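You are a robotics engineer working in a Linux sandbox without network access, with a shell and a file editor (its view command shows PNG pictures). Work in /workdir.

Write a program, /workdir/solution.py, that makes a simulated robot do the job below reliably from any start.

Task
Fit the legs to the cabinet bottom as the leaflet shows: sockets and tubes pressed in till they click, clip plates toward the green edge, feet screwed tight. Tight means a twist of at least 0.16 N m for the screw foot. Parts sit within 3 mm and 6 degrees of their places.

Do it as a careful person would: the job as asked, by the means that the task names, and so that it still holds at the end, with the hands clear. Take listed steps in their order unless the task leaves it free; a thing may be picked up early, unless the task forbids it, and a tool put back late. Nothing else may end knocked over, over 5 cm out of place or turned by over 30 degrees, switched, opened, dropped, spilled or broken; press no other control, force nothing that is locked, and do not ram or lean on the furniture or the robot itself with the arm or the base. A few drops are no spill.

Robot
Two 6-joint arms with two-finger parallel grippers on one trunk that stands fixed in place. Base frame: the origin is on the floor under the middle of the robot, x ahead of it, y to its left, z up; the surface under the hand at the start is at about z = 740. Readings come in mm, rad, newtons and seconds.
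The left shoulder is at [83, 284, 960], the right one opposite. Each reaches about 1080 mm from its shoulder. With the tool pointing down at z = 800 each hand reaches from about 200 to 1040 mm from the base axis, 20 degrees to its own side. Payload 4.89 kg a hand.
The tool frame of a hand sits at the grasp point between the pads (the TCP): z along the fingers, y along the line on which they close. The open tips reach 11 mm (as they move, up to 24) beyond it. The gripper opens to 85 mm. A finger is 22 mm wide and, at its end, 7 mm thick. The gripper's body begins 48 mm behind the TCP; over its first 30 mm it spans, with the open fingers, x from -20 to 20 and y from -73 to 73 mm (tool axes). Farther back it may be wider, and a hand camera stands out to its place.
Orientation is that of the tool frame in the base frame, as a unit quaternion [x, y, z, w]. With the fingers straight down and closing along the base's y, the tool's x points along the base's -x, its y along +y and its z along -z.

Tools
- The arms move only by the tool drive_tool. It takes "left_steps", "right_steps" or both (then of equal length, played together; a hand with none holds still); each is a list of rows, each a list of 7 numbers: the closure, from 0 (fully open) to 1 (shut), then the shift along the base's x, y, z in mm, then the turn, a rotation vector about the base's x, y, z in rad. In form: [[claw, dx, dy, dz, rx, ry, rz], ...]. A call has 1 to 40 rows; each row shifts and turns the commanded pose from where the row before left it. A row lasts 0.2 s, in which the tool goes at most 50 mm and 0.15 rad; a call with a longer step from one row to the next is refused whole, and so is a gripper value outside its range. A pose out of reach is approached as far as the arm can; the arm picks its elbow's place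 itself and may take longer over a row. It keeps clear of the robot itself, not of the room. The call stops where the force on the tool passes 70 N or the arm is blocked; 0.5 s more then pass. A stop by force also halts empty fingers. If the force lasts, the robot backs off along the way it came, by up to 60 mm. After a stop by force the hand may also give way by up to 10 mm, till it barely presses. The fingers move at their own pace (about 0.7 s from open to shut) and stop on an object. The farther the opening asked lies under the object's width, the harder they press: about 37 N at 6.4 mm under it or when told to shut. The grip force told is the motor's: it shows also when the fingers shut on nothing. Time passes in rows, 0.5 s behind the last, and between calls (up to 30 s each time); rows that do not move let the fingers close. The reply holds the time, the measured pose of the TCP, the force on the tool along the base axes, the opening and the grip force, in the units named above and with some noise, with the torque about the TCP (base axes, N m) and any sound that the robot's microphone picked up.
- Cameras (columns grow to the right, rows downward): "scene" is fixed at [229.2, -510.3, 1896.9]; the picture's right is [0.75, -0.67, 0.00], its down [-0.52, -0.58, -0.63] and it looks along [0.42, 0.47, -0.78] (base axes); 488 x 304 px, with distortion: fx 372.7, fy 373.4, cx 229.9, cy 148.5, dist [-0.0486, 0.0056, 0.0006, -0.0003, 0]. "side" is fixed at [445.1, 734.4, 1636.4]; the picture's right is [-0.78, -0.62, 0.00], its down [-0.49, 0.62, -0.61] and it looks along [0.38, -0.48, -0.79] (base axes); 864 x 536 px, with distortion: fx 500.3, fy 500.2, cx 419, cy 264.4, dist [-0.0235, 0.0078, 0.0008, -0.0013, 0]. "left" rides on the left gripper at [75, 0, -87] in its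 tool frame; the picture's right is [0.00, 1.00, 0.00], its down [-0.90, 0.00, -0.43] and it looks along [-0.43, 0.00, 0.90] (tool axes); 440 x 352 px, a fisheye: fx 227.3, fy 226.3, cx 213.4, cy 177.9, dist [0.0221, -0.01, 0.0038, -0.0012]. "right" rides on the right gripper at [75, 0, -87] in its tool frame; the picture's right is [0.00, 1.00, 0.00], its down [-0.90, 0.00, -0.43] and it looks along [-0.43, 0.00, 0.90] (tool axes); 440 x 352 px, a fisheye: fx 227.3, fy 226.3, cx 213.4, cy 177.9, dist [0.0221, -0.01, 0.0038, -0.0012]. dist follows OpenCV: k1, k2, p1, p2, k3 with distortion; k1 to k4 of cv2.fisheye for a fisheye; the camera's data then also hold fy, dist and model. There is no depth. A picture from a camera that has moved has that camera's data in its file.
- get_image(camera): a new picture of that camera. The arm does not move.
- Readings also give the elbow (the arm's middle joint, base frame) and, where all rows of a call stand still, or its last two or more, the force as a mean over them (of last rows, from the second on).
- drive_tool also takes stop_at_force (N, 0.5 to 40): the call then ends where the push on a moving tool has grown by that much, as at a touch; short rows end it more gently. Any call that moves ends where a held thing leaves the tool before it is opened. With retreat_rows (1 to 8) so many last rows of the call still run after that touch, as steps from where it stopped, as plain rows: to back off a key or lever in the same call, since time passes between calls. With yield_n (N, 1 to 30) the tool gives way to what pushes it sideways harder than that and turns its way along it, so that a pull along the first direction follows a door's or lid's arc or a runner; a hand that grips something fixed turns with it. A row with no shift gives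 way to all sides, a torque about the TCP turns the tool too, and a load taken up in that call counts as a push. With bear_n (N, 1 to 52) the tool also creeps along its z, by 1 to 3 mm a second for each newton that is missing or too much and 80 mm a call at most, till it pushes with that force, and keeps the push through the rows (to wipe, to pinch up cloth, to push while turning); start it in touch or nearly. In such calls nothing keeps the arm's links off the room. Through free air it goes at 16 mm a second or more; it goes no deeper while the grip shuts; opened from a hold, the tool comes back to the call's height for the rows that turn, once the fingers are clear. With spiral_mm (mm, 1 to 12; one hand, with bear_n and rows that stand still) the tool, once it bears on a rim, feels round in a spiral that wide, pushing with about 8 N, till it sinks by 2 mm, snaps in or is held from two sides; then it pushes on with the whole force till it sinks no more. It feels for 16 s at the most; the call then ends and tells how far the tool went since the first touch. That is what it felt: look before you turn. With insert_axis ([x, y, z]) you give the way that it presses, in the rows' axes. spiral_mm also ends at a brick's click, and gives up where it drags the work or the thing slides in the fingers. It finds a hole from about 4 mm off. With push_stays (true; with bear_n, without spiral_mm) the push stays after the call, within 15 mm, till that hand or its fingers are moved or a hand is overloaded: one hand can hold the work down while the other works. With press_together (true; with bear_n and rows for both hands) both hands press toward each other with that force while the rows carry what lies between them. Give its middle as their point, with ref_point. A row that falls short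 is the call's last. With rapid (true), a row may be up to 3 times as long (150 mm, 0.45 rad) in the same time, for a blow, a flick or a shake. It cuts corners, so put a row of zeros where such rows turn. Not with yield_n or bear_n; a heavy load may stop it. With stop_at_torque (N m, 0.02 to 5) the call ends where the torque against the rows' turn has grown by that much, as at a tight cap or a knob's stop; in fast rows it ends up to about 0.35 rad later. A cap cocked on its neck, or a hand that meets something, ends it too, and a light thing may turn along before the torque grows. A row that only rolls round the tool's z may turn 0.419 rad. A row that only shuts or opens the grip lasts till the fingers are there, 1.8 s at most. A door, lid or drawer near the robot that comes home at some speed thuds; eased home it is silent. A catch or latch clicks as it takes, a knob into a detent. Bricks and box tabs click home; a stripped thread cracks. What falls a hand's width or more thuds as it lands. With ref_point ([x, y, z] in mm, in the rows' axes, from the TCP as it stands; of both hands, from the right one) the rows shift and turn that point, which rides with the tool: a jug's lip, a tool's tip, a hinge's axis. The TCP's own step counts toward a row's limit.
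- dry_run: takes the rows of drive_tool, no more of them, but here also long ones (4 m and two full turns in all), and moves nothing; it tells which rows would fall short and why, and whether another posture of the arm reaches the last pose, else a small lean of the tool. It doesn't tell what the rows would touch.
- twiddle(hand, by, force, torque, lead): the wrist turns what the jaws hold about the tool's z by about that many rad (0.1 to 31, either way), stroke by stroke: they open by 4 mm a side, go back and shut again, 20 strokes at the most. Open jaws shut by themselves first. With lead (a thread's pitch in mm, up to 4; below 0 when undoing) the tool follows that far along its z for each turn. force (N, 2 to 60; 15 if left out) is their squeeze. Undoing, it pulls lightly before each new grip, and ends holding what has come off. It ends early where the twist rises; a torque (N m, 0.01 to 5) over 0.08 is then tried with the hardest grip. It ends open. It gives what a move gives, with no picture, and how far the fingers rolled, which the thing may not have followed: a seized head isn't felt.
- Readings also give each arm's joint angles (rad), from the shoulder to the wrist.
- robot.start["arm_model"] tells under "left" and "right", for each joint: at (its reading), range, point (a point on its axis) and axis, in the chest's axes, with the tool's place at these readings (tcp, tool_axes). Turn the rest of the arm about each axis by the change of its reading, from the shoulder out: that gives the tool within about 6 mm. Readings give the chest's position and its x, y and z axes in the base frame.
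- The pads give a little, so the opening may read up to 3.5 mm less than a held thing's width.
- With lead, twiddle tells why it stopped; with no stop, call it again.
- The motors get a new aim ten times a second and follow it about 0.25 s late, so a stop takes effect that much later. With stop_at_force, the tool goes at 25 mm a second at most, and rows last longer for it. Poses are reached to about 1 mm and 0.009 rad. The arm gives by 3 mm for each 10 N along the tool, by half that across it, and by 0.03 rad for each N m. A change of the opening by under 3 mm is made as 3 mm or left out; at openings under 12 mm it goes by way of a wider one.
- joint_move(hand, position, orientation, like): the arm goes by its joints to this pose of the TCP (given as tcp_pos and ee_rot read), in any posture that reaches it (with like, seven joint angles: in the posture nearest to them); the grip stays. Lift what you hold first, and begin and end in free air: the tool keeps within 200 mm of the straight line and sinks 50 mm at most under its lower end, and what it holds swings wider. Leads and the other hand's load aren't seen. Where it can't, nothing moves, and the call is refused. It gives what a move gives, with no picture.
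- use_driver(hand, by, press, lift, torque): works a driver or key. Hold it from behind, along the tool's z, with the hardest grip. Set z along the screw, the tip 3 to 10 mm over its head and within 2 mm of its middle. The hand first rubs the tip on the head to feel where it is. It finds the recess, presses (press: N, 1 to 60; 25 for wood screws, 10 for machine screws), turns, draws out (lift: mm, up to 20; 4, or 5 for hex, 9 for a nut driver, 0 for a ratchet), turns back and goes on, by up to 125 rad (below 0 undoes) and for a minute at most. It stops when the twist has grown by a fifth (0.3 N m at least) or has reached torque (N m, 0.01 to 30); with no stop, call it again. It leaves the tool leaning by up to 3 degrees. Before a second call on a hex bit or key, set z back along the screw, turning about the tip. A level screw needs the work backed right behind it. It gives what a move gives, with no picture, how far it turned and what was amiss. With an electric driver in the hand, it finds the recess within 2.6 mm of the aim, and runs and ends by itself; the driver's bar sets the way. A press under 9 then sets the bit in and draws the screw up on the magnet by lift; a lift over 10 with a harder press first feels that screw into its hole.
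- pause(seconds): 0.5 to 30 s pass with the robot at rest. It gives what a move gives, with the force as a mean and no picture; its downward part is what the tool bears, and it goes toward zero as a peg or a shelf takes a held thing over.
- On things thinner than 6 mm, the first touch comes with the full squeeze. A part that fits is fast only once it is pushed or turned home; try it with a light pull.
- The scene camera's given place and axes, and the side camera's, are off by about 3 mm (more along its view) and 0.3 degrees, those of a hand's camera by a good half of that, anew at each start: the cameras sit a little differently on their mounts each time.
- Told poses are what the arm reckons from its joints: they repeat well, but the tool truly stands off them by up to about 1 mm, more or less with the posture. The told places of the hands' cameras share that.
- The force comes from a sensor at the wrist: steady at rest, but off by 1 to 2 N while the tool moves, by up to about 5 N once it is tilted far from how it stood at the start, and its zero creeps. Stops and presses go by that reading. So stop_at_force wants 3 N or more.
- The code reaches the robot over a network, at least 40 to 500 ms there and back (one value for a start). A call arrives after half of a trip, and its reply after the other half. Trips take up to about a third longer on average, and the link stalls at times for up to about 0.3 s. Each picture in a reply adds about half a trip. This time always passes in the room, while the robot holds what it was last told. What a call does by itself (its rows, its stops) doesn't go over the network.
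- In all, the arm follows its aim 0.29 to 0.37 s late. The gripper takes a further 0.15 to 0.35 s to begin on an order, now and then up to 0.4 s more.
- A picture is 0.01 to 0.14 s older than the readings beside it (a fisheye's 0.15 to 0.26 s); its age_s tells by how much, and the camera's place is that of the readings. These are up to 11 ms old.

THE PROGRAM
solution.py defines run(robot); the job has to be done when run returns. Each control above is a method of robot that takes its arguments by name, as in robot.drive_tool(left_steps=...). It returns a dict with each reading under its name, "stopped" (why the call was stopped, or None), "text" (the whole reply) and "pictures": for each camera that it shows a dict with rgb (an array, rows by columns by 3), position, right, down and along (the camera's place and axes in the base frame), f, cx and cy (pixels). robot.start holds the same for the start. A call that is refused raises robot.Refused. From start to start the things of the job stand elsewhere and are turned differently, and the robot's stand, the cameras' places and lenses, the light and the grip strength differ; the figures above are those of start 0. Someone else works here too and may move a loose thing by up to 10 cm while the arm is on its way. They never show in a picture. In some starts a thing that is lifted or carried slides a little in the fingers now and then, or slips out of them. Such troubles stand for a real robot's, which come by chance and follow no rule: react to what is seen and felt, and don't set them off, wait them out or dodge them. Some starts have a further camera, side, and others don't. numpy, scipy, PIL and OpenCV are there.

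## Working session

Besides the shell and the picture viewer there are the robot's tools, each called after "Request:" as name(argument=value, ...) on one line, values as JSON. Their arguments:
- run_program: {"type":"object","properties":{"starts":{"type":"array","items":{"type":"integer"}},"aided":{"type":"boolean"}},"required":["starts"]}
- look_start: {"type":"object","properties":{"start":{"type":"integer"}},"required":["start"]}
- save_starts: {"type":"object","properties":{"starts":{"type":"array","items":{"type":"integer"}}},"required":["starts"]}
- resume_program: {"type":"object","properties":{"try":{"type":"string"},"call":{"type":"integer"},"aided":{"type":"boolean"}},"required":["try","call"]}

Start 0 reads:
time_s: 0.0
left_tcp_pos: [512.7, 361.4, 987.7]
left_ee_rot: [0.0, 1.0, 0.0, 0.0]
left_contact_force: [0.0, 0.0, 0.0]
left_ft_torque: [0.0, 0.0, 0.0]
left_width: 85.1
left_gripper_force: 0.0
left_joint angles: [-0.169, -0.056, 0.0, 2.032, 1.976, 1.571, -0.169]
left_elbow: [37.8, 408.9, 1384.1]
right_tcp_pos: [559.7, -30.2, 1004.7]
right_ee_rot: [0.0, 1.0, 0.0, 0.0]
right_contact_force: [0.0, 0.0, 0.0]
right_ft_torque: [0.0, 0.0, 0.0]
right_width: 85.1
right_gripper_force: 0.0
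right_joint angles: [0.45, 0.346, 0.0, 1.518, 1.864, 1.571, 0.449]
right_elbow: [187.0, -350.8, 1360.0]
chest position: [-0.1, 0.2, 960.0]
chest axes: [[1.0, 0.0, 0.0], [0.0, 1.0, 0.0], [0.0, 0.0, 1.0]]
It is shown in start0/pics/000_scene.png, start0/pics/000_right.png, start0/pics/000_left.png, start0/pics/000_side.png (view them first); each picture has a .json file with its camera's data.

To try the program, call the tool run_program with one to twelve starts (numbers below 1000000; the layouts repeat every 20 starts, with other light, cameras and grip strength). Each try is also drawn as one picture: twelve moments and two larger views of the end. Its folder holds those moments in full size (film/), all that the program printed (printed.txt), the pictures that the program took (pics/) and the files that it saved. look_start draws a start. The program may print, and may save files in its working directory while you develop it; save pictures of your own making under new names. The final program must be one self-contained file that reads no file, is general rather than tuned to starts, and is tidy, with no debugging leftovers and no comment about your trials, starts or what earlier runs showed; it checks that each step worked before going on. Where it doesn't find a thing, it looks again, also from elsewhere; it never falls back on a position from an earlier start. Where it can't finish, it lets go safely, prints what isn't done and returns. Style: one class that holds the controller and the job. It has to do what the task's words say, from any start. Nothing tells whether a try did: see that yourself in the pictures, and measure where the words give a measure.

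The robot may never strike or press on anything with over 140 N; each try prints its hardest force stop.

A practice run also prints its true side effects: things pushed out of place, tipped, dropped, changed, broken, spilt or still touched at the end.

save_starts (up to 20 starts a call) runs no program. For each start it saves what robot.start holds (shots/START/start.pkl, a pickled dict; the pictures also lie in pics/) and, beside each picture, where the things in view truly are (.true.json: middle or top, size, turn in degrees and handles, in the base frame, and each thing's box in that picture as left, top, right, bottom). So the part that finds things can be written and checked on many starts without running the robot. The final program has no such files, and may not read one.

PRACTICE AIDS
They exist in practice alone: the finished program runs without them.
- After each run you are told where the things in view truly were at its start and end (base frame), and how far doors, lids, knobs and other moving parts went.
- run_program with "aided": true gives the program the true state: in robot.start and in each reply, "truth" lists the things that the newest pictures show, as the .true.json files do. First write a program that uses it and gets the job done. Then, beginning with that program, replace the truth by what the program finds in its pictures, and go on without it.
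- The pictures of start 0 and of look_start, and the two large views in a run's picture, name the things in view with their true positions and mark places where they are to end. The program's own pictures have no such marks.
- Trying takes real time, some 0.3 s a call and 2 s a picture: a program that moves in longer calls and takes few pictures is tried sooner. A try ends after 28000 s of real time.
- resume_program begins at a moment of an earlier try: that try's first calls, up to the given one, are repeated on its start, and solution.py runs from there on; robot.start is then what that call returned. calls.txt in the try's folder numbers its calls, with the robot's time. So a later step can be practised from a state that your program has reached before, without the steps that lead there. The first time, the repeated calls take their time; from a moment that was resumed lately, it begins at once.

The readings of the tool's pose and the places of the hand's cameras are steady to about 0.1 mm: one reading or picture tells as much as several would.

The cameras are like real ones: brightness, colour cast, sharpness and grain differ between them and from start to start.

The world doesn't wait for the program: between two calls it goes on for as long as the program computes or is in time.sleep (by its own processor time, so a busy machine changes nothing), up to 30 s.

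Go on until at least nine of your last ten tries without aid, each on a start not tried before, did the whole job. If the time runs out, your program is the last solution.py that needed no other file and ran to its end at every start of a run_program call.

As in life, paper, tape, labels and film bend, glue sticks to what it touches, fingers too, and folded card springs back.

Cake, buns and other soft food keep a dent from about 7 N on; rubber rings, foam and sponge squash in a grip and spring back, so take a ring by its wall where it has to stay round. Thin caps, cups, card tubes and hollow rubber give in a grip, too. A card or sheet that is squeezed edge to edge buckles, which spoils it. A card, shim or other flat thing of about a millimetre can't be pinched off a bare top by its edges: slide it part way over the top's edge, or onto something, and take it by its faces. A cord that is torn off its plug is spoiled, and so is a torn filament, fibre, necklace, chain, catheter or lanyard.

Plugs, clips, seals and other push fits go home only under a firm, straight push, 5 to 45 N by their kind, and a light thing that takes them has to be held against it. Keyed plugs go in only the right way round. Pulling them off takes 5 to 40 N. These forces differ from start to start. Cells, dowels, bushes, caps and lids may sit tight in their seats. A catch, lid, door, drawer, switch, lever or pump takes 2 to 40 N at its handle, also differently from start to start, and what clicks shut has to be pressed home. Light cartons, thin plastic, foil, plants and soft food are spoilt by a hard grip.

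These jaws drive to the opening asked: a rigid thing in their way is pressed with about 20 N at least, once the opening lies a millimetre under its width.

```bash
cd /workdir && ls -laR . | head -50 && cat start0/pics/*.json | head -150; nproc; free -g; python3 -c "import cv2, scipy, numpy; print(cv2.__version__, scipy.__version__, numpy.__version__)"
```

```text
.:
total 16
drwxr-xr-x  4 agent agent 4096 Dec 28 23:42 .
drwxr-xr-x 22 root  root  4096 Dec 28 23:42 ..
drwxr-xr-x  2 agent agent 4096 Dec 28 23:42 pics
drwxr-xr-x  3 agent agent 4096 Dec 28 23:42 start0

./pics:
total 8
drwxr-xr-x 2 agent agent 4096 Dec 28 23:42 .
drwxr-xr-x 4 agent agent 4096 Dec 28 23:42 ..

./start0:
total 12
drwxr-xr-x 3 agent agent 4096 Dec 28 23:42 .
drwxr-xr-x 4 agent agent 4096 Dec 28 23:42 ..
drwxr-xr-x 2 agent agent 4096 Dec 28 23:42 pics

./start0/pics:
total 1384
drwxr-xr-x 2 agent agent   4096 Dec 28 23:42 .
drwxr-xr-x 3 agent agent   4096 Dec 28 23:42 ..
-rw-r--r-- 1 agent agent    267 Jan  1  1970 000_left.json
-rw-r--r-- 1 agent agent 204068 Jan  1  1970 000_left.png
-rw-r--r-- 1 agent agent    264 Jan  1  1970 000_right.json
-rw-r--r-- 1 agent agent 214739 Jan  1  1970 000_right.png
-rw-r--r-- 1 agent agent    273 Jan  1  1970 000_scene.json
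-rw-r--r-- 1 agent agent 219945 Jan  1  1970 000_scene.png
-rw-r--r-- 1 agent agent    275 Jan  1  1970 000_side.json
-rw-r--r-- 1 agent agent 747766 Jan  1  1970 000_side.png
{"position": [438.3, 361.5, 1074.7], "right": [-0.0, 1.0, -0.0002], "down": [0.9031, 0.0002, 0.4294], "along": [0.4294, -0.0001, -0.9031], "f": 227.3, "cx": 213.4, "cy": 177.9, "fy": 226.3, "dist": [0.0221, -0.01, 0.0038, -0.0012], "model": "fisheye", "age_s": 0.179}{"position": [484.4, -30.1, 1092.6], "right": [-0.0009, 1.0, 0.0005], "down": [0.9033, 0.0006, 0.429], "along": [0.429, 0.0009, -0.9033], "f": 227.3, "cx": 213.4, "cy": 177.9, "fy": 226.3, "dist": [0.0221, -0.01, 0.0038, -0.0012], "model": "fisheye", "age_s": 0.2}{"position": [229.2, -510.3, 1896.9], "right": [0.7466, -0.6653, 0.0], "down": [-0.5178, -0.581, -0.628], "along": [0.4178, 0.4688, -0.7782], "f": 372.7, "cx": 229.9, "cy": 148.5, "fy": 373.4, "dist": [-0.0486, 0.0056, 0.0006, -0.0003, 0], "model": "radial", "age_s": 0.03}{"position": [445.1, 734.4, 1636.4], "right": [-0.7838, -0.621, 0.0], "down": [-0.4913, 0.6201, -0.6116], "along": [0.3798, -0.4794, -0.7911], "f": 500.3, "cx": 419.0, "cy": 264.4, "fy": 500.2, "dist": [-0.0235, 0.0078, 0.0008, -0.0013, 0], "model": "radial", "age_s": 0.027}2
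               total        used        free      shared  buff/cache   available
Mem:               3           0           3           0           0           3
Swap:              0           0           0
4.12.0 1.16.1 2.3.5
```

View /workdir/start0/pics/000_scene.png

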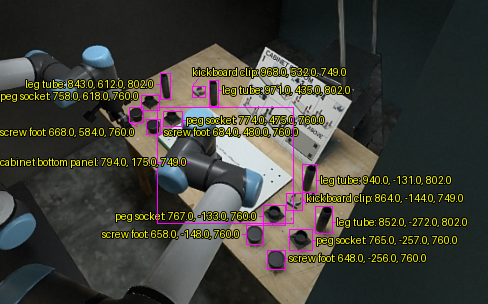

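View /workdir/start0/pics/000_side.png

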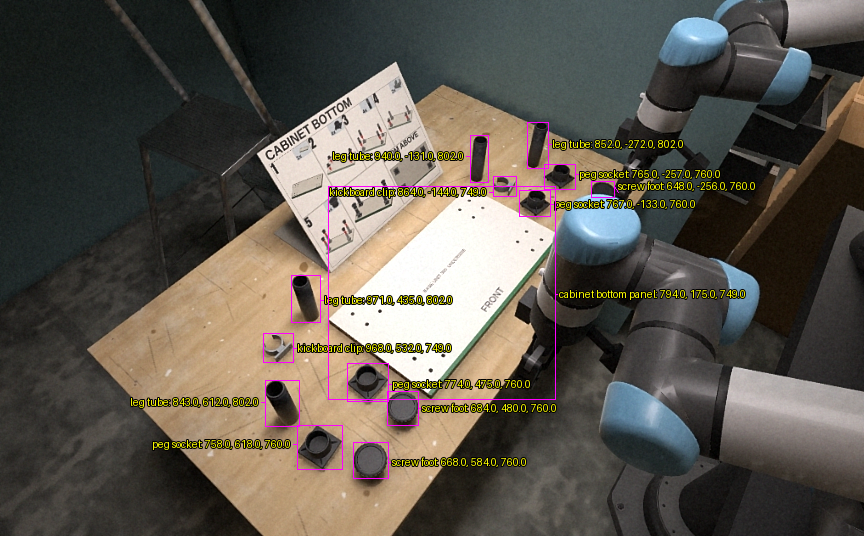

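View /workdir/start0/pics/000_left.png

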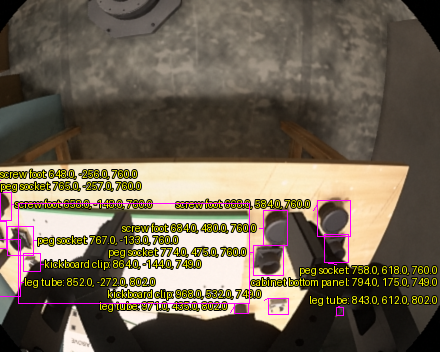

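View /workdir/start0/pics/000_right.png

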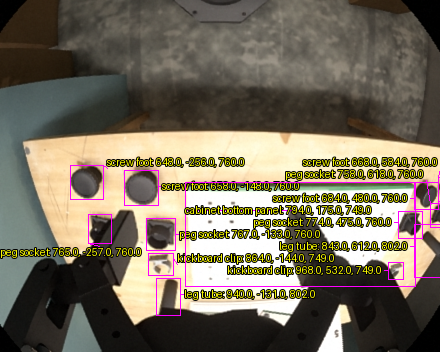

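Request:
save_starts(starts=[0,1,2,3,4,5,6,7,8,9,10,11,12,13,14,15,16,17,18,19])

```text
shots/0: start.pkl, pics/000_scene.true.json, pics/000_right.true.json, pics/000_left.true.json, pics/000_side.true.json
shots/1: start.pkl, pics/000_scene.true.json, pics/000_right.true.json, pics/000_left.true.json, pics/000_side.true.json
shots/2: start.pkl, pics/000_scene.true.json, pics/000_right.true.json, pics/000_left.true.json, pics/000_side.true.json
shots/3: start.pkl, pics/000_scene.true.json, pics/000_right.true.json, pics/000_left.true.json, pics/000_side.true.json
shots/4: start.pkl, pics/000_scene.true.json, pics/000_right.true.json, pics/000_left.true.json, pics/000_side.true.json
shots/5: start.pkl, pics/000_scene.true.json, pics/000_right.true.json, pics/000_left.true.json, pics/000_side.true.json
shots/6: start.pkl, pics/000_scene.true.json, pics/000_right.true.json, pics/000_left.true.json, pics/000_side.true.json
shots/7: start.pkl, pics/000_scene.true.json, pics/000_right.true.json, pics/000_left.true.json, pics/000_side.true.json
shots/8: start.pkl, pics/000_scene.true.json, pics/000_right.true.json, pics/000_left.true.json, pics/000_side.true.json
shots/9: start.pkl, pics/000_scene.true.json, pics/000_right.true.json, pics/000_left.true.json, pics/000_side.true.json
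shots/10: start.pkl, pics/000_scene.true.json, pics/000_right.true.json, pics/000_left.true.json, pics/000_side.true.json
shots/11: start.pkl, pics/000_scene.true.json, pics/000_right.true.json, pics/000_left.true.json, pics/000_side.true.json
shots/12: start.pkl, pics/000_scene.true.json, pics/000_right.true.json, pics/000_left.true.json, pics/000_side.true.json
shots/13: start.pkl, pics/000_scene.true.json, pics/000_right.true.json, pics/000_left.true.json, pics/000_side.true.json
shots/14: start.pkl, pics/000_scene.true.json, pics/000_right.true.json, pics/000_left.true.json, pics/000_side.true.json
shots/15: start.pkl, pics/000_scene.true.json, pics/000_right.true.json, pics/000_left.true.json, pics/000_side.true.json
shots/16: start.pkl, pics/000_scene.true.json, pics/000_right.true.json, pics/000_left.true.json, pics/000_side.true.json
shots/17: start.pkl, pics/000_scene.true.json, pics/000_right.true.json, pics/000_left.true.json, pics/000_side.true.json
shots/18: start.pkl, pics/000_scene.true.json, pics/000_right.true.json, pics/000_left.true.json, pics/000_side.true.json
shots/19: start.pkl, pics/000_scene.true.json, pics/000_right.true.json, pics/000_left.true.json, pics/000_side.true.json
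```

```bash
cd /workdir && ls shots/0 shots/0/pics; cat shots/0/pics/000_side.true.json; python3 -c "
import pickle
d=pickle.load(open('shots/0/start.pkl','rb'))
for k,v in d.items():
    if k=='pictures':
        for c,p in v.items(): print(c,{a:(b if a!='rgb' else b.shape) for a,b in p.items()})
    else: print(k,':',v)
"
```

```text
shots/0:
pics
start.pkl

shots/0/pics:
000_left.json
000_left.png
000_left.true.json
000_right.json
000_right.png
000_right.true.json
000_scene.json
000_scene.png
000_scene.true.json
000_side.json
000_side.png
000_side.true.json
{"time_s": 0.0, "things": [{"name": "kickboard clip", "centre": [968.0, 532.0, 749.0], "size": [44.0, 47.0, 18.0], "yaw": -88.0, "tilt": 0, "foot_top_z": [740.0, 758.0], "box": [263, 333, 293, 362]}, {"name": "kickboard clip", "centre": [864.0, -144.0, 749.0], "size": [44.0, 47.0, 18.0], "yaw": -79.0, "tilt": 0, "foot_top_z": [740.0, 758.0], "box": [493, 176, 516, 196]}, {"name": "peg socket", "centre": [774.0, 475.0, 760.0], "size": [56.0, 56.0, 40.0], "yaw": -91.0, "tilt": 0, "foot_top_z": [740.0, 780.0], "box": [347, 363, 388, 401]}, {"name": "leg tube", "centre": [971.0, 435.0, 802.0], "size": [34.0, 34.0, 124.0], "yaw": -89.0, "tilt": 0, "foot_top_z": [740.0, 864.0], "box": [291, 275, 320, 322]}, {"name": "screw foot", "centre": [684.0, 480.0, 760.0], "size": [56.0, 56.0, 40.0], "yaw": -69.0, "tilt": 0, "foot_top_z": [740.0, 780.0], "box": [387, 391, 418, 425]}, {"name": "peg socket", "centre": [767.0, -133.0, 760.0], "size": [56.0, 56.0, 40.0], "yaw": -99.0, "tilt": 0, "foot_top_z": [740.0, 780.0], "box": [519, 190, 550, 216]}, {"name": "leg tube", "centre": [940.0, -131.0, 802.0], "size": [34.0, 34.0, 124.0], "yaw": -124.0, "tilt": 0, "foot_top_z": [740.0, 864.0], "box": [470, 135, 488, 182]}, {"name": "screw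 foot", "centre": [658.0, -148.0, 760.0], "size": [56.0, 56.0, 40.0], "yaw": -100.0, "tilt": 0, "foot_top_z": [740.0, 780.0]}, {"name": "peg socket", "centre": [758.0, 618.0, 760.0], "size": [56.0, 56.0, 40.0], "yaw": -83.0, "tilt": 0, "foot_top_z": [740.0, 780.0], "box": [297, 425, 342, 469]}, {"name": "leg tube", "centre": [843.0, 612.0, 802.0], "size": [34.0, 34.0, 124.0], "yaw": -128.0, "tilt": 0, "foot_top_z": [740.0, 864.0], "box": [265, 380, 299, 426]}, {"name": "screw foot", "centre": [668.0, 584.0, 760.0], "size": [56.0, 56.0, 40.0], "yaw": -74.0, "tilt": 0, "foot_top_z": [740.0, 780.0], "box": [353, 442, 388, 478]}, {"name": "peg socket", "centre": [765.0, -257.0, 760.0], "size": [56.0, 56.0, 40.0], "yaw": -101.0, "tilt": 0, "foot_top_z": [740.0, 780.0], "box": [544, 164, 575, 189]}, {"name": "leg tube", "centre": [852.0, -272.0, 802.0], "size": [34.0, 34.0, 124.0], "yaw": -93.0, "tilt": 0, "foot_top_z": [740.0, 864.0], "box": [527, 122, 548, 168]}, {"name": "screw foot", "centre": [648.0, -256.0, 760.0], "size": [56.0, 56.0, 40.0], "yaw": -88.0, "tilt": 0, "foot_top_z": [740.0, 780.0], "box": [591, 181, 614, 197]}, {"name": "cabinet bottom panel", "centre": [794.0, 175.0, 749.0], "size": [500.0, 266.0, 18.0], "yaw": -90.0, "tilt": 0, "foot_top_z": [740.0, 758.0], "box": [328, 186, 555, 399]}]}stopped : None
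text : time_s: 0.0
left_tcp_pos: [512.7, 361.4, 987.7]
left_ee_rot: [0.0, 1.0, 0.0, 0.0]
left_contact_force: [0.0, 0.0, 0.0]
left_ft_torque: [0.0, 0.0, 0.0]
left_width: 85.1
left_gripper_force: 0.0
left_joint angles: [-0.169, -0.056, 0.0, 2.032, 1.976, 1.571, -0.169]
left_elbow: [37.8, 408.9, 1384.1]
right_tcp_pos: [559.7, -30.2, 1004.7]
right_ee_rot: [0.0, 1.0, 0.0, 0.0]
right_contact_force: [0.0, 0.0, 0.0]
right_ft_torque: [0.0, 0.0, 0.0]
right_width: 85.1
right_gripper_force: 0.0
right_joint angles: [0.45, 0.346, 0.0, 1.518, 1.864, 1.571, 0.449]
right_elbow: [187.0, -350.8, 1360.0]
chest position: [-0.1, 0.2, 960.0]
chest axes: [[1.0, 0.0, 0.0], [0.0, 1.0, 0.0], [0.0, 0.0, 1.0]]
time_s : 0.0
left_tcp_pos : [512.7, 361.4, 987.7]
left_ee_rot : [0.0, 1.0, 0.0, 0.0]
left_contact_force : [0.0, 0.0, 0.0]
left_ft_torque : [0.0, 0.0, 0.0]
left_width : 85.1
left_gripper_force : 0.0
left_joint angles : [-0.169, -0.056, 0.0, 2.032, 1.976, 1.571, -0.169]
left_elbow : [37.8, 408.9, 1384.1]
right_tcp_pos : [559.7, -30.2, 1004.7]
right_ee_rot : [0.0, 1.0, 0.0, 0.0]
right_contact_force : [0.0, 0.0, 0.0]
right_ft_torque : [0.0, 0.0, 0.0]
right_width : 85.1
right_gripper_force : 0.0
right_joint angles : [0.45, 0.346, 0.0, 1.518, 1.864, 1.571, 0.449]
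right_elbow : [187.0, -350.8, 1360.0]
chest position : [-0.1, 0.2, 960.0]
chest axes : [[1.0, 0.0, 0.0], [0.0, 1.0, 0.0], [0.0, 0.0, 1.0]]
scene {'position': array([ 229.2, -510.3, 1896.9]), 'right': array([ 0.7466, -0.6653,  0.    ]), 'down': array([-0.5178, -0.581 , -0.628 ]), 'along': array([ 0.4178,  0.4688, -0.7782]), 'f': 372.7, 'cx': 229.9, 'cy': 148.5, 'fy': 373.4, 'dist': array([-0.0486,  0.0056,  0.0006, -0.0003,  0.    ]), 'model': 'radial', 'age_s': 0.03, 'rgb': (304, 488, 3)}
right {'position': array([ 484.4,  -30.1, 1092.6]), 'right': array([-9.e-04,  1.e+00,  5.e-04]), 'down': array([9.033e-01, 6.000e-04, 4.290e-01]), 'along': array([ 4.290e-01,  9.000e-04, -9.033e-01]), 'f': 227.3, 'cx': 213.4, 'cy': 177.9, 'fy': 226.3, 'dist': array([ 0.0221, -0.01  ,  0.0038, -0.0012]), 'model': 'fisheye', 'age_s': 0.2, 'rgb': (352, 440, 3)}
left {'position': array([ 438.3,  361.5, 1074.7]), 'right': array([-0.e+00,  1.e+00, -2.e-04]), 'down': array([9.031e-01, 2.000e-04, 4.294e-01]), 'along': array([ 4.294e-01, -1.000e-04, -9.031e-01]), 'f': 227.3, 'cx': 213.4, 'cy': 177.9, 'fy': 226.3, 'dist': array([ 0.0221, -0.01  ,  0.0038, -0.0012]), 'model': 'fisheye', 'age_s': 0.179, 'rgb': (352, 440, 3)}
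side {'position': array([ 445.1,  734.4, 1636.4]), 'right': array([-0.7838, -0.621 ,  0.    ]), 'down': array([-0.4913,  0.6201, -0.6116]), 'along': array([ 0.3798, -0.4794, -0.7911]), 'f': 500.3, 'cx': 419.0, 'cy': 264.4, 'fy': 500.2, 'dist': array([-0.0235,  0.0078,  0.0008, -0.0013,  0.    ]), 'model': 'radial', 'age_s': 0.027, 'rgb': (536, 864, 3)}
arm_model : {'left': {'at': [-0.16965, -0.0562, 0.0, 2.03244, 1.97641, 1.57027, -0.16982], 'range': [[-2.96706, 2.96706], [-1.65806, 1.95477], [0.0, 0.0], [0.03491, 2.86234], [-1.15192, 4.76475], [-2.96706, 2.96706], [-3.05433, 3.05433]], 'point': [[60.0, 420.0, 0.0], [83.3, 284.0, 0.0], [83.3, 284.0, 0.0], [37.7, 409.1, 424.3], [392.7, 469.9, 269.7], [414.2, 344.7, 269.7], [512.8, 361.6, 169.7]], 'axis': [[0.0, 0.0, -1.0], [-0.1689, 0.9856, 0.0], [0.0, 0.0, 0.0], [-0.1689, 0.9856, 0.0], [0.1689, -0.9856, 0.0], [0.9856, 0.1689, 0.0002], [-0.0003, 0.0005, 1.0]], 'slides': [False, False, False, False, False, False, False], 'tcp': [512.8, 361.5, 27.7], 'tool_axes': [[-1.0, 0.0002, -0.0003], [0.0002, 1.0, -0.0005], [0.0003, -0.0005, -1.0]]}, 'right': {'at': [0.44942, 0.34592, 0.0, 1.51756, 1.86366, 1.5708, 0.4489], 'range': [[-2.96706, 2.96706], [-1.65806, 1.95477], [0.0, 0.0], [0.03491, 2.86234], [-1.15192, 4.76475], [-2.96706, 2.96706], [-3.05433, 3.05433]], 'point': [[60.0, -420.0, 0.0], [0.0, -295.7, 0.0], [0.0, -295.7, 0.0], [186.8, -351.1, 399.8], [524.8, -188.0, 286.7], [469.6, -73.6, 286.7], [559.7, -30.2, 186.7]], 'axis': [[0.0, 0.0, 1.0], [-0.4345, 0.9007, 0.0], [0.0, 0.0, 0.0], [-0.4345, 0.9007, 0.0], [0.4345, -0.9007, 0.0], [-0.9007, -0.4345, -0.0001], [0.0001, 0.0, -1.0]], 'slides': [False, False, False, False, False, False, False], 'tcp': [559.7, -30.2, 44.7], 'tool_axes': [[-1.0, -0.0006, -0.0001], [-0.0006, 1.0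, 0.0], [0.0001, 0.0, -1.0]]}}
```

```bash
cd /workdir && python3 -c "
import pickle, json, glob
for s in range(20):
    d=pickle.load(open(f'shots/{s}/start.pkl','rb'))
    print('start',s,d['left_tcp_pos'],d['right_tcp_pos'],d['left_ee_rot'],d['right_ee_rot'],d['chest position'],{c:(p['rgb'].shape, [int(x) for x in p['position']], p['f']) for c,p in d['pictures'].items()})
    th={}
    for f in glob.glob(f'shots/{s}/pics/*.true.json'):
        for t in json.load(open(f))['things']:
            th[(t['name'],tuple(t['centre']))]=t
    for k in sorted(th):
        t=th[k]; print('   ',t['name'],t['centre'],t['size'],t['yaw'],t['tilt'])
" | head -150
python3 -c "
import cv2
im=cv2.imread('/workdir/shots/0/pics/000_side.png')
cv2.imwrite('/tmp/a.png',cv2.resize(im[50:290,240:460],None,fx=5,fy=5,interpolation=cv2.INTER_CUBIC))
cv2.imwrite('/tmp/b.png',cv2.resize(im[260:490,240:460],None,fx=5,fy=5,interpolation=cv2.INTER_CUBIC))
"
```

```text
start 0 [512.7, 361.4, 987.7] [559.7, -30.2, 1004.7] [0.0, 1.0, 0.0, 0.0] [0.0, 1.0, 0.0, 0.0] [-0.1, 0.2, 960.0] {'scene': ((304, 488, 3), [229, -510, 1896], 372.7), 'right': ((352, 440, 3), [484, -30, 1092], 227.3), 'left': ((352, 440, 3), [438, 361, 1074], 227.3), 'side': ((536, 864, 3), [445, 734, 1636], 500.3)}
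    cabinet bottom panel [794.0, 175.0, 749.0] [500.0, 266.0, 18.0] -90.0 0
    kickboard clip [864.0, -144.0, 749.0] [44.0, 47.0, 18.0] -79.0 0
    kickboard clip [968.0, 532.0, 749.0] [44.0, 47.0, 18.0] -88.0 0
    leg tube [843.0, 612.0, 802.0] [34.0, 34.0, 124.0] -128.0 0
    leg tube [852.0, -272.0, 802.0] [34.0, 34.0, 124.0] -93.0 0
    leg tube [940.0, -131.0, 802.0] [34.0, 34.0, 124.0] -124.0 0
    leg tube [971.0, 435.0, 802.0] [34.0, 34.0, 124.0] -89.0 0
    peg socket [758.0, 618.0, 760.0] [56.0, 56.0, 40.0] -83.0 0
    peg socket [765.0, -257.0, 760.0] [56.0, 56.0, 40.0] -101.0 0
    peg socket [767.0, -133.0, 760.0] [56.0, 56.0, 40.0] -99.0 0
    peg socket [774.0, 475.0, 760.0] [56.0, 56.0, 40.0] -91.0 0
    screw foot [648.0, -256.0, 760.0] [56.0, 56.0, 40.0] -88.0 0
    screw foot [658.0, -148.0, 760.0] [56.0, 56.0, 40.0] -100.0 0
    screw foot [668.0, 584.0, 760.0] [56.0, 56.0, 40.0] -74.0 0
    screw foot [684.0, 480.0, 760.0] [56.0, 56.0, 40.0] -69.0 0
start 1 [653.2, 411.7, 1041.2] [556.8, -60.8, 1055.6] [0.0, 1.0, 0.0, 0.0] [0.0, 1.0, 0.0, 0.0] [-0.0, 0.0, 960.0] {'scene': ((304, 488, 3), [223, 830, 1910], 379.3), 'right': ((352, 440, 3), [481, -61, 1144], 227.3), 'left': ((352, 440, 3), [579, 411, 1128], 227.3), 'side': ((536, 864, 3), [838, 806, 1648], 500.1)}
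    cabinet bottom panel [794.0, 175.0, 749.0] [500.0, 266.0, 18.0] -90.0 0
    kickboard clip [859.0, 554.0, 749.0] [44.0, 47.0, 18.0] -115.0 0
    kickboard clip [877.0, -158.0, 749.0] [44.0, 47.0, 18.0] -53.0 0
    leg tube [935.0, 474.0, 802.0] [34.0, 34.0, 124.0] -68.0 0
    leg tube [938.0, -228.0, 802.0] [34.0, 34.0, 124.0] -71.0 0
    leg tube [979.0, -70.0, 802.0] [34.0, 34.0, 124.0] -103.0 0
    leg tube [1013.0, 471.0, 802.0] [34.0, 34.0, 124.0] -73.0 0
    peg socket [715.0, 615.0, 760.0] [56.0, 56.0, 40.0] -85.0 0
    peg socket [752.0, 511.0, 760.0] [56.0, 56.0, 40.0] -90.0 0
    peg socket [770.0, -145.0, 760.0] [56.0, 56.0, 40.0] -114.0 0
    peg socket [838.0, -280.0, 760.0] [56.0, 56.0, 40.0] -86.0 0
    screw foot [629.0, 613.0, 760.0] [56.0, 56.0, 40.0] -109.0 0
    screw foot [633.0, 480.0, 760.0] [56.0, 56.0, 40.0] -77.0 0
    screw foot [641.0, -121.0, 760.0] [56.0, 56.0, 40.0] -85.0 0
    screw foot [655.0, -234.0, 760.0] [56.0, 56.0, 40.0] -86.0 0
start 2 [480.2, 410.9, 988.8] [610.9, -115.3, 1041.0] [0.0, 1.0, 0.0, 0.0] [0.0, 1.0, 0.0, -0.001] [-0.0, 0.0, 960.0] {'scene': ((304, 488, 3), [365, 987, 1911], 399.4), 'right': ((352, 440, 3), [535, -115, 1129], 227.3), 'left': ((352, 440, 3), [405, 410, 1075], 227.3), 'side': ((536, 864, 3), [967, 817, 1646], 470.3)}
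    kickboard clip [860.0, -203.0, 749.0] [44.0, 47.0, 18.0] -37.0 0
    kickboard clip [864.0, 473.0, 749.0] [44.0, 47.0, 18.0] -102.0 0
    leg tube [898.0, -121.0, 802.0] [34.0, 34.0, 124.0] -86.0 0
    leg tube [954.0, 525.0, 802.0] [34.0, 34.0, 124.0] -72.0 0
    leg tube [1010.0, 606.0, 802.0] [34.0, 34.0, 124.0] -120.0 0
    leg tube [1020.0, -220.0, 802.0] [34.0, 34.0, 124.0] -79.0 0
    peg socket [737.0, 474.0, 760.0] [56.0, 56.0, 40.0] -90.0 0
    peg socket [759.0, -243.0, 760.0] [56.0, 56.0, 40.0] -40.0 0
    peg socket [771.0, -135.0, 760.0] [56.0, 56.0, 40.0] -90.0 0
    peg socket [848.0, 637.0, 760.0] [56.0, 56.0, 40.0] -127.0 0
    screw foot [629.0, -241.0, 760.0] [56.0, 56.0, 40.0] -64.0 0
    screw foot [639.0, 513.0, 760.0] [56.0, 56.0, 40.0] -104.0 0
    screw foot [691.0, 614.0, 760.0] [56.0, 56.0, 40.0] -101.0 0
    screw foot [693.0, -149.0, 760.0] [56.0, 56.0, 40.0] -83.0 0
start 3 [524.5, 371.7, 1085.3] [613.1, -83.0, 991.5] [0.0, 1.0, 0.0, 0.0] [-0.001, 1.0, 0.0, 0.0] [0.2, 0.1, 960.2] {'scene': ((304, 488, 3), [116, 1022, 2264], 414.1), 'right': ((352, 440, 3), [537, -82, 1080], 227.3), 'left': ((352, 440, 3), [448, 370, 1172], 227.3), 'side': ((536, 864, 3), [1365, 349, 1678], 619.0)}
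    cabinet bottom panel [794.0, 175.0, 749.0] [500.0, 266.0, 18.0] -90.0 0
    kickboard clip [841.0, 470.0, 749.0] [44.0, 47.0, 18.0] -88.0 0
    kickboard clip [978.0, -60.0, 749.0] [44.0, 47.0, 18.0] -50.0 0
    leg tube [839.0, 647.0, 802.0] [34.0, 34.0, 124.0] -119.0 0
    leg tube [930.0, 513.0, 802.0] [34.0, 34.0, 124.0] -107.0 0
    leg tube [937.0, -189.0, 802.0] [34.0, 34.0, 124.0] -75.0 0
    leg tube [1027.0, -138.0, 802.0] [34.0, 34.0, 124.0] -97.0 0
    peg socket [754.0, -155.0, 760.0] [56.0, 56.0, 40.0] -100.0 0
    peg socket [768.0, 503.0, 760.0] [56.0, 56.0, 40.0] -94.0 0
    peg socket [770.0, 590.0, 760.0] [56.0, 56.0, 40.0] -94.0 0
    peg socket [823.0, -275.0, 760.0] [56.0, 56.0, 40.0] -93.0 0
    screw foot [633.0, -252.0, 760.0] [56.0, 56.0, 40.0] -90.0 0
    screw foot [663.0, 499.0, 760.0] [56.0, 56.0, 40.0] -108.0 0
    screw foot [667.0, -121.0, 760.0] [56.0, 56.0, 40.0] -89.0 0
    screw foot [690.0, 599.0, 760.0] [56.0, 56.0, 40.0] -85.0 0
start 4 [648.9, 454.2, 995.7] [656.0, -57.5, 981.1] [0.0, 1.0, 0.0, 0.0] [0.0, 1.0, 0.0, 0.0] [0.0, -0.1, 959.9] {'scene': ((304, 488, 3), [372, 813, 2015], 373.1), 'right': ((352, 440, 3), [580, -57, 1069], 227.3), 'left': ((352, 440, 3), [574, 453, 1082], 227.3), 'side': ((536, 864, 3), [1119, -294, 1729], 522.6)}
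    cabinet bottom panel [794.0, 175.0, 749.0] [500.0, 266.0, 18.0] -90.0 0
    kickboard clip [906.0, -201.0, 749.0] [44.0, 47.0, 18.0] -37.0 0
    kickboard clip [945.0, 477.0, 749.0] [44.0, 47.0, 18.0] -81.0 0
    leg tube [925.0, 539.0, 802.0] [34.0, 34.0, 124.0] -86.0 0
    leg tube [927.0, 635.0, 802.0] [34.0, 34.0, 124.0] -77.0 0
    leg tube [976.0, -99.0, 802.0] [34.0, 34.0, 124.0] -59.0 0
    leg tube [1038.0, -148.0, 802.0] [34.0, 34.0, 124.0] -70.0 0
    peg socket [719.0, 492.0, 760.0] [56.0, 56.0, 40.0] -89.0 0
    peg socket [720.0, -269.0, 760.0] [56.0, 56.0, 40.0] -96.0 0
    peg socket [742.0, 604.0, 760.0] [56.0, 56.0, 40.0] -120.0 0
    peg socket [763.0, -142.0, 760.0] [56.0, 56.0, 40.0] -112.0 0
    screw foot [637.0, 476.0, 760.0] [56.0, 56.0, 40.0] -101.0 0
    screw foot [642.0, -275.0, 760.0] [56.0, 56.0, 40.0] -91.0 0
    screw foot [648.0, 613.0, 760.0] [56.0, 56.0, 40.0] -72.0 0
    screw foot [676.0, -143.0, 760.0] [56.0, 56.0, 40.0] -92.0 0
start 5 [567.7, 444.0, 1052.5] [621.1, -31.6, 989.7] [0.0, 1.0, 0.001, 0.0] [0.0, 1.0, 0.0, 0.0] [0.1, -0.2, 960.0] {'scene': ((304, 488, 3), [262, 1183, 2203], 414.1), 'right': ((352, 440, 3), [545, -31, 1077], 227.3), 'left': ((352, 440, 3), [493, 443, 1139], 227.3), 'side': ((536, 864, 3), [208, -528, 1884], 606.8)}
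    cabinet bottom panel [794.0, 175.0, 749.0] [500.0, 266.0, 18.0] -90.0 0
    kickboard clip [826.0, -198.0, 749.0] [44.0, 47.0, 18.0] -87.0 0
    kickboard clip [869.0, 590.0, 749.0] [44.0, 47.0, 18.0] -118.0 0
    leg tube [924.0, -192.0, 802.0] [34.0, 34.0, 124.0] -74.0 0
    leg tube [937.0, 495.0, 802.0] [34.0, 34.0, 124.0] -113.0 0
    leg tube [974.0, -122.0, 802.0] [34.0, 34.0, 124.0] -96.0 0
    leg tube [1009.0, 598.0, 802.0] [34.0, 34.0, 124.0] -115.0 0
    peg socket [777.0, -131.0, 760.0] [56.0, 56.0, 40.0] -93.0 0
    peg socket [777.0, 508.0, 760.0] [56.0, 56.0, 40.0] -91.0 0
    peg socket [778.0, 623.0, 760.0] [56.0, 56.0, 40.0] -95.0 0
    peg socket [823.0, -289.0, 760.0] [56.0, 56.0, 40.0] -108.0 0
    screw foot [621.0, -166.0, 760.0] [56.0, 56.0, 40.0] -95.0 0
    screw foot [630.0, 506.0, 760.0] [56.0, 56.0, 40.0] -105.0 0
    screw foot [643.0, -251.0, 760.0] [56.0, 56.0, 40.0] -118.0 0
    screw foot [666.0, 603.0, 760.0] [56.0, 56.0, 40.0] -90.0 0
start 6 [540.0, 463.2, 1027.9] [554.5, -80.5, 1043.0] [0.0, 1.0, 0.0, 0.0] [0.001, 1.0, 0.0, 0.0] [0.1, -0.2, 959.9] {'scene': ((304, 488, 3), [627, 986, 1409], 289.8), 'right': ((352, 440, 3), [479, -80, 1131], 227.3), 'left': ((352, 440, 3), [464, 462, 1115], 227.3), 'side': ((536, 864, 3), [1214, 809, 1509], 529.9)}
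    kickboard clip [822.0, -122.0, 749.0] [44.0, 47.0, 18.0] -72.0 0
    kickboard clip [868.0, 487.0, 749.0] [44.0, 47.0, 18.0] -89.0 0
    leg tube [915.0, 633.0, 802.0] [34.0, 34.0, 124.0] -58.0 0
    leg tube [951.0, -202.0, 802.0] [34.0, 34.0, 124.0] -56.0 0
    leg tube [968.0, 500.0, 802.0] [34.0, 34.0, 124.0] -65.0 0
    leg tube [1031.0, -124.0, 802.0] [34.0, 34.0, 124.0] -79.0 0
    peg socket [741.0, -141.0, 760.0] [56.0, 56.0, 40.0] -85.0 0
    peg socket [750.0, -275.0, 760.0] [56.0, 56.0, 40.0] -69.0 0
    peg socket [771.0, 510.0, 760.0] [56.0, 56.0, 40.0] -85.0 0
    peg socket [840.0, 623.0, 760.0] [56.0, 56.0, 40.0] -91.0 0
    screw foot [643.0, -227.0, 760.0] [56.0, 56.0, 40.0] -111.0 0
    screw foot [655.0, -134.0, 760.0] [56.0, 56.0, 40.0] -68.0 0
    screw foot [685.0, 495.0, 760.0] [56.0, 56.0, 40.0] -122.0 0
    screw foot [687.0, 620.0, 760.0] [56.0, 56.0, 40.0] -66.0 0
start 7 [570.7, 358.4, 1009.0] [617.4, -92.5, 1024.5] [0.001, 1.0, 0.001, 0.0] [0.0, 1.0, 0.0, 0.0] [-0.1, -0.0, 960.1] {'scene': ((304, 488, 3), [351, 571, 1672], 290.6), 'right': ((352, 440, 3), [542, -92, 1112], 227.3), 'left': ((352, 440, 3), [495, 359, 1096], 227.3), 'side': ((536, 864, 3), [0, 879, 2261], 719.8)}
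    cabinet bottom panel [794.0, 175.0, 749.0] [500.0, 266.0, 18.0] -90.0 0
    kickboard clip [796.0, -223.0, 749.0] [44.0, 47.0, 18.0] -61.0 0
    kickboard clip [846.0, 489.0, 749.0] [44.0, 47.0, 18.0] -106.0 0
    leg tube [928.0, 479.0, 802.0] [34.0, 34.0, 124.0] -89.0 0
    leg tube [951.0, 565.0, 802.0] [34.0, 34.0, 124.0] -125.0 0
    leg tube [954.0, -277.0, 802.0] [34.0, 34.0, 124.0] -98.0 0
    leg tube [1030.0, -105.0, 802.0] [34.0, 34.0, 124.0] -127.0 0
    peg socket [762.0, 498.0, 760.0] [56.0, 56.0, 40.0] -91.0 0
    peg socket [768.0, -135.0, 760.0] [56.0, 56.0, 40.0] -78.0 0
    peg socket [779.0, 631.0, 760.0] [56.0, 56.0, 40.0] -80.0 0
    peg socket [875.0, -276.0, 760.0] [56.0, 56.0, 40.0] -98.0 0
    screw foot [626.0, -238.0, 760.0] [56.0, 56.0, 40.0] -88.0 0
    screw foot [628.0, -161.0, 760.0] [56.0, 56.0, 40.0] -84.0 0
    screw foot [666.0, 607.0, 760.0] [56.0, 56.0, 40.0] -73.0 0
    screw foot [684.0, 510.0, 760.0] [56.0, 56.0, 40.0] -76.0 0
start 8 [637.9, 434.3, 1046.1] [603.2, -127.9, 995.4] [0.0, 1.0, 0.0, 0.0] [0.0, 1.0, 0.0, 0.0] [-0.2, -0.0, 960.2] {'scene': ((304, 488, 3), [1169, 822, 1551], 299.1), 'right': ((352, 440, 3), [528, -127, 1083], 227.3), 'left': ((352, 440, 3), [562, 433, 1133], 227.3), 'side': ((536, 864, 3), [594, 78, 1865], 535.6)}
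    cabinet bottom panel [794.0, 175.0, 749.0] [500.0, 266.0, 18.0] -90.0 0
    kickboard clip [857.0, 544.0, 749.0] [44.0, 47.0, 18.0] -129.0 0
    kickboard clip [927.0, -214.0, 749.0] [44.0, 47.0, 18.0] -60.0 0
    leg tube [857.0, -120.0, 802.0] [34.0, 34.0, 124.0] -93.0 0
    leg tube [890.0, 479.0, 802.0] [34.0, 34.0, 124.0] -87.0 0
    leg tube [1024.0, -119.0, 802.0] [34.0, 34.0, 124.0] -92.0 0
    leg tube [1025.0, 572.0, 802.0] [34.0, 34.0, 124.0] -85.0 0
    peg socket [741.0, -255.0, 760.0] [56.0, 56.0, 40.0] -109.0 0
    peg socket [747.0, -153.0, 760.0] [56.0, 56.0, 40.0] -95.0 0
    peg socket [763.0, 492.0, 760.0] [56.0, 56.0, 40.0] -65.0 0
    peg socket [844.0, 628.0, 760.0] [56.0, 56.0, 40.0] -86.0 0
    screw foot [625.0, -236.0, 760.0] [56.0, 56.0, 40.0] -105.0 0
    screw foot [641.0, -132.0, 760.0] [56.0, 56.0, 40.0] -90.0 0
    screw foot [656.0, 602.0, 760.0] [56.0, 56.0, 40.0] -94.0 0
    screw foot [662.0, 508.0, 760.0] [56.0, 56.0, 40.0] -94.0 0
start 9 [582.1, 391.1, 1048.5] [318.2, -468.3, 992.9] [0.0, 1.0, 0.0, 0.0] [0.0, 1.0, -0.001, 0.0] [0.1, -0.1, 960.1] {'scene': ((304, 488, 3), [949, 964, 1606], 281.1), 'right': ((352, 440, 3), [243, -468, 1080], 227.3), 'left': ((352, 440, 3), [506, 391, 1135], 227.3), 'side': ((536, 864, 3), [128, -608, 1606], 454.3)}
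    cabinet bottom panel [794.0, 175.0, 749.0] [500.0, 266.0, 18.0] -90.0 0
    kickboard clip [853.0, -191.0, 749.0] [44.0, 47.0, 18.0] -60.0 0
    kickboard clip [935.0, 516.0, 749.0] [44.0, 47.0, 18.0] -125.0 0
    leg tube [881.0, -117.0, 802.0] [34.0, 34.0, 124.0] -55.0 0
    leg tube [890.0, -267.0, 802.0] [34.0, 34.0, 124.0] -90.0 0
    leg tube [1022.0, 553.0, 802.0] [34.0, 34.0, 124.0] -67.0 0
    leg tube [1051.0, 429.0, 802.0] [34.0, 34.0, 124.0] -107.0 0Traceback (most recent call last):
  File "<string>", line 5, in <module>
    print('start',s,d['left_tcp_pos'],d['right_tcp_pos'],d['left_ee_rot'],d['right_ee_rot'],d['chest position'],{c:(p['rgb'].shape, [int(x) for x in p['position']], p['f']) for c,p in d['pictures'].items()})
    ~~~~~^^^^^^^^^^^^^^^^^^^^^^^^^^^^^^^^^^^^^^^^^^^^^^^^^^^^^^^^^^^^^^^^^^^^^^^^^^^^^^^^^^^^^^^^^^^^^^^^^^^^^^^^^^^^^^^^^^^^^^^^^^^^^^^^^^^^^^^^^^^^^^^^^^^^^^^^^^^^^^^^^^^^^^^^^^^^^^^^^^^^^^^^^^^^^^^^^^^^^^
BrokenPipeError: [Errno 32] Broken pipe
```

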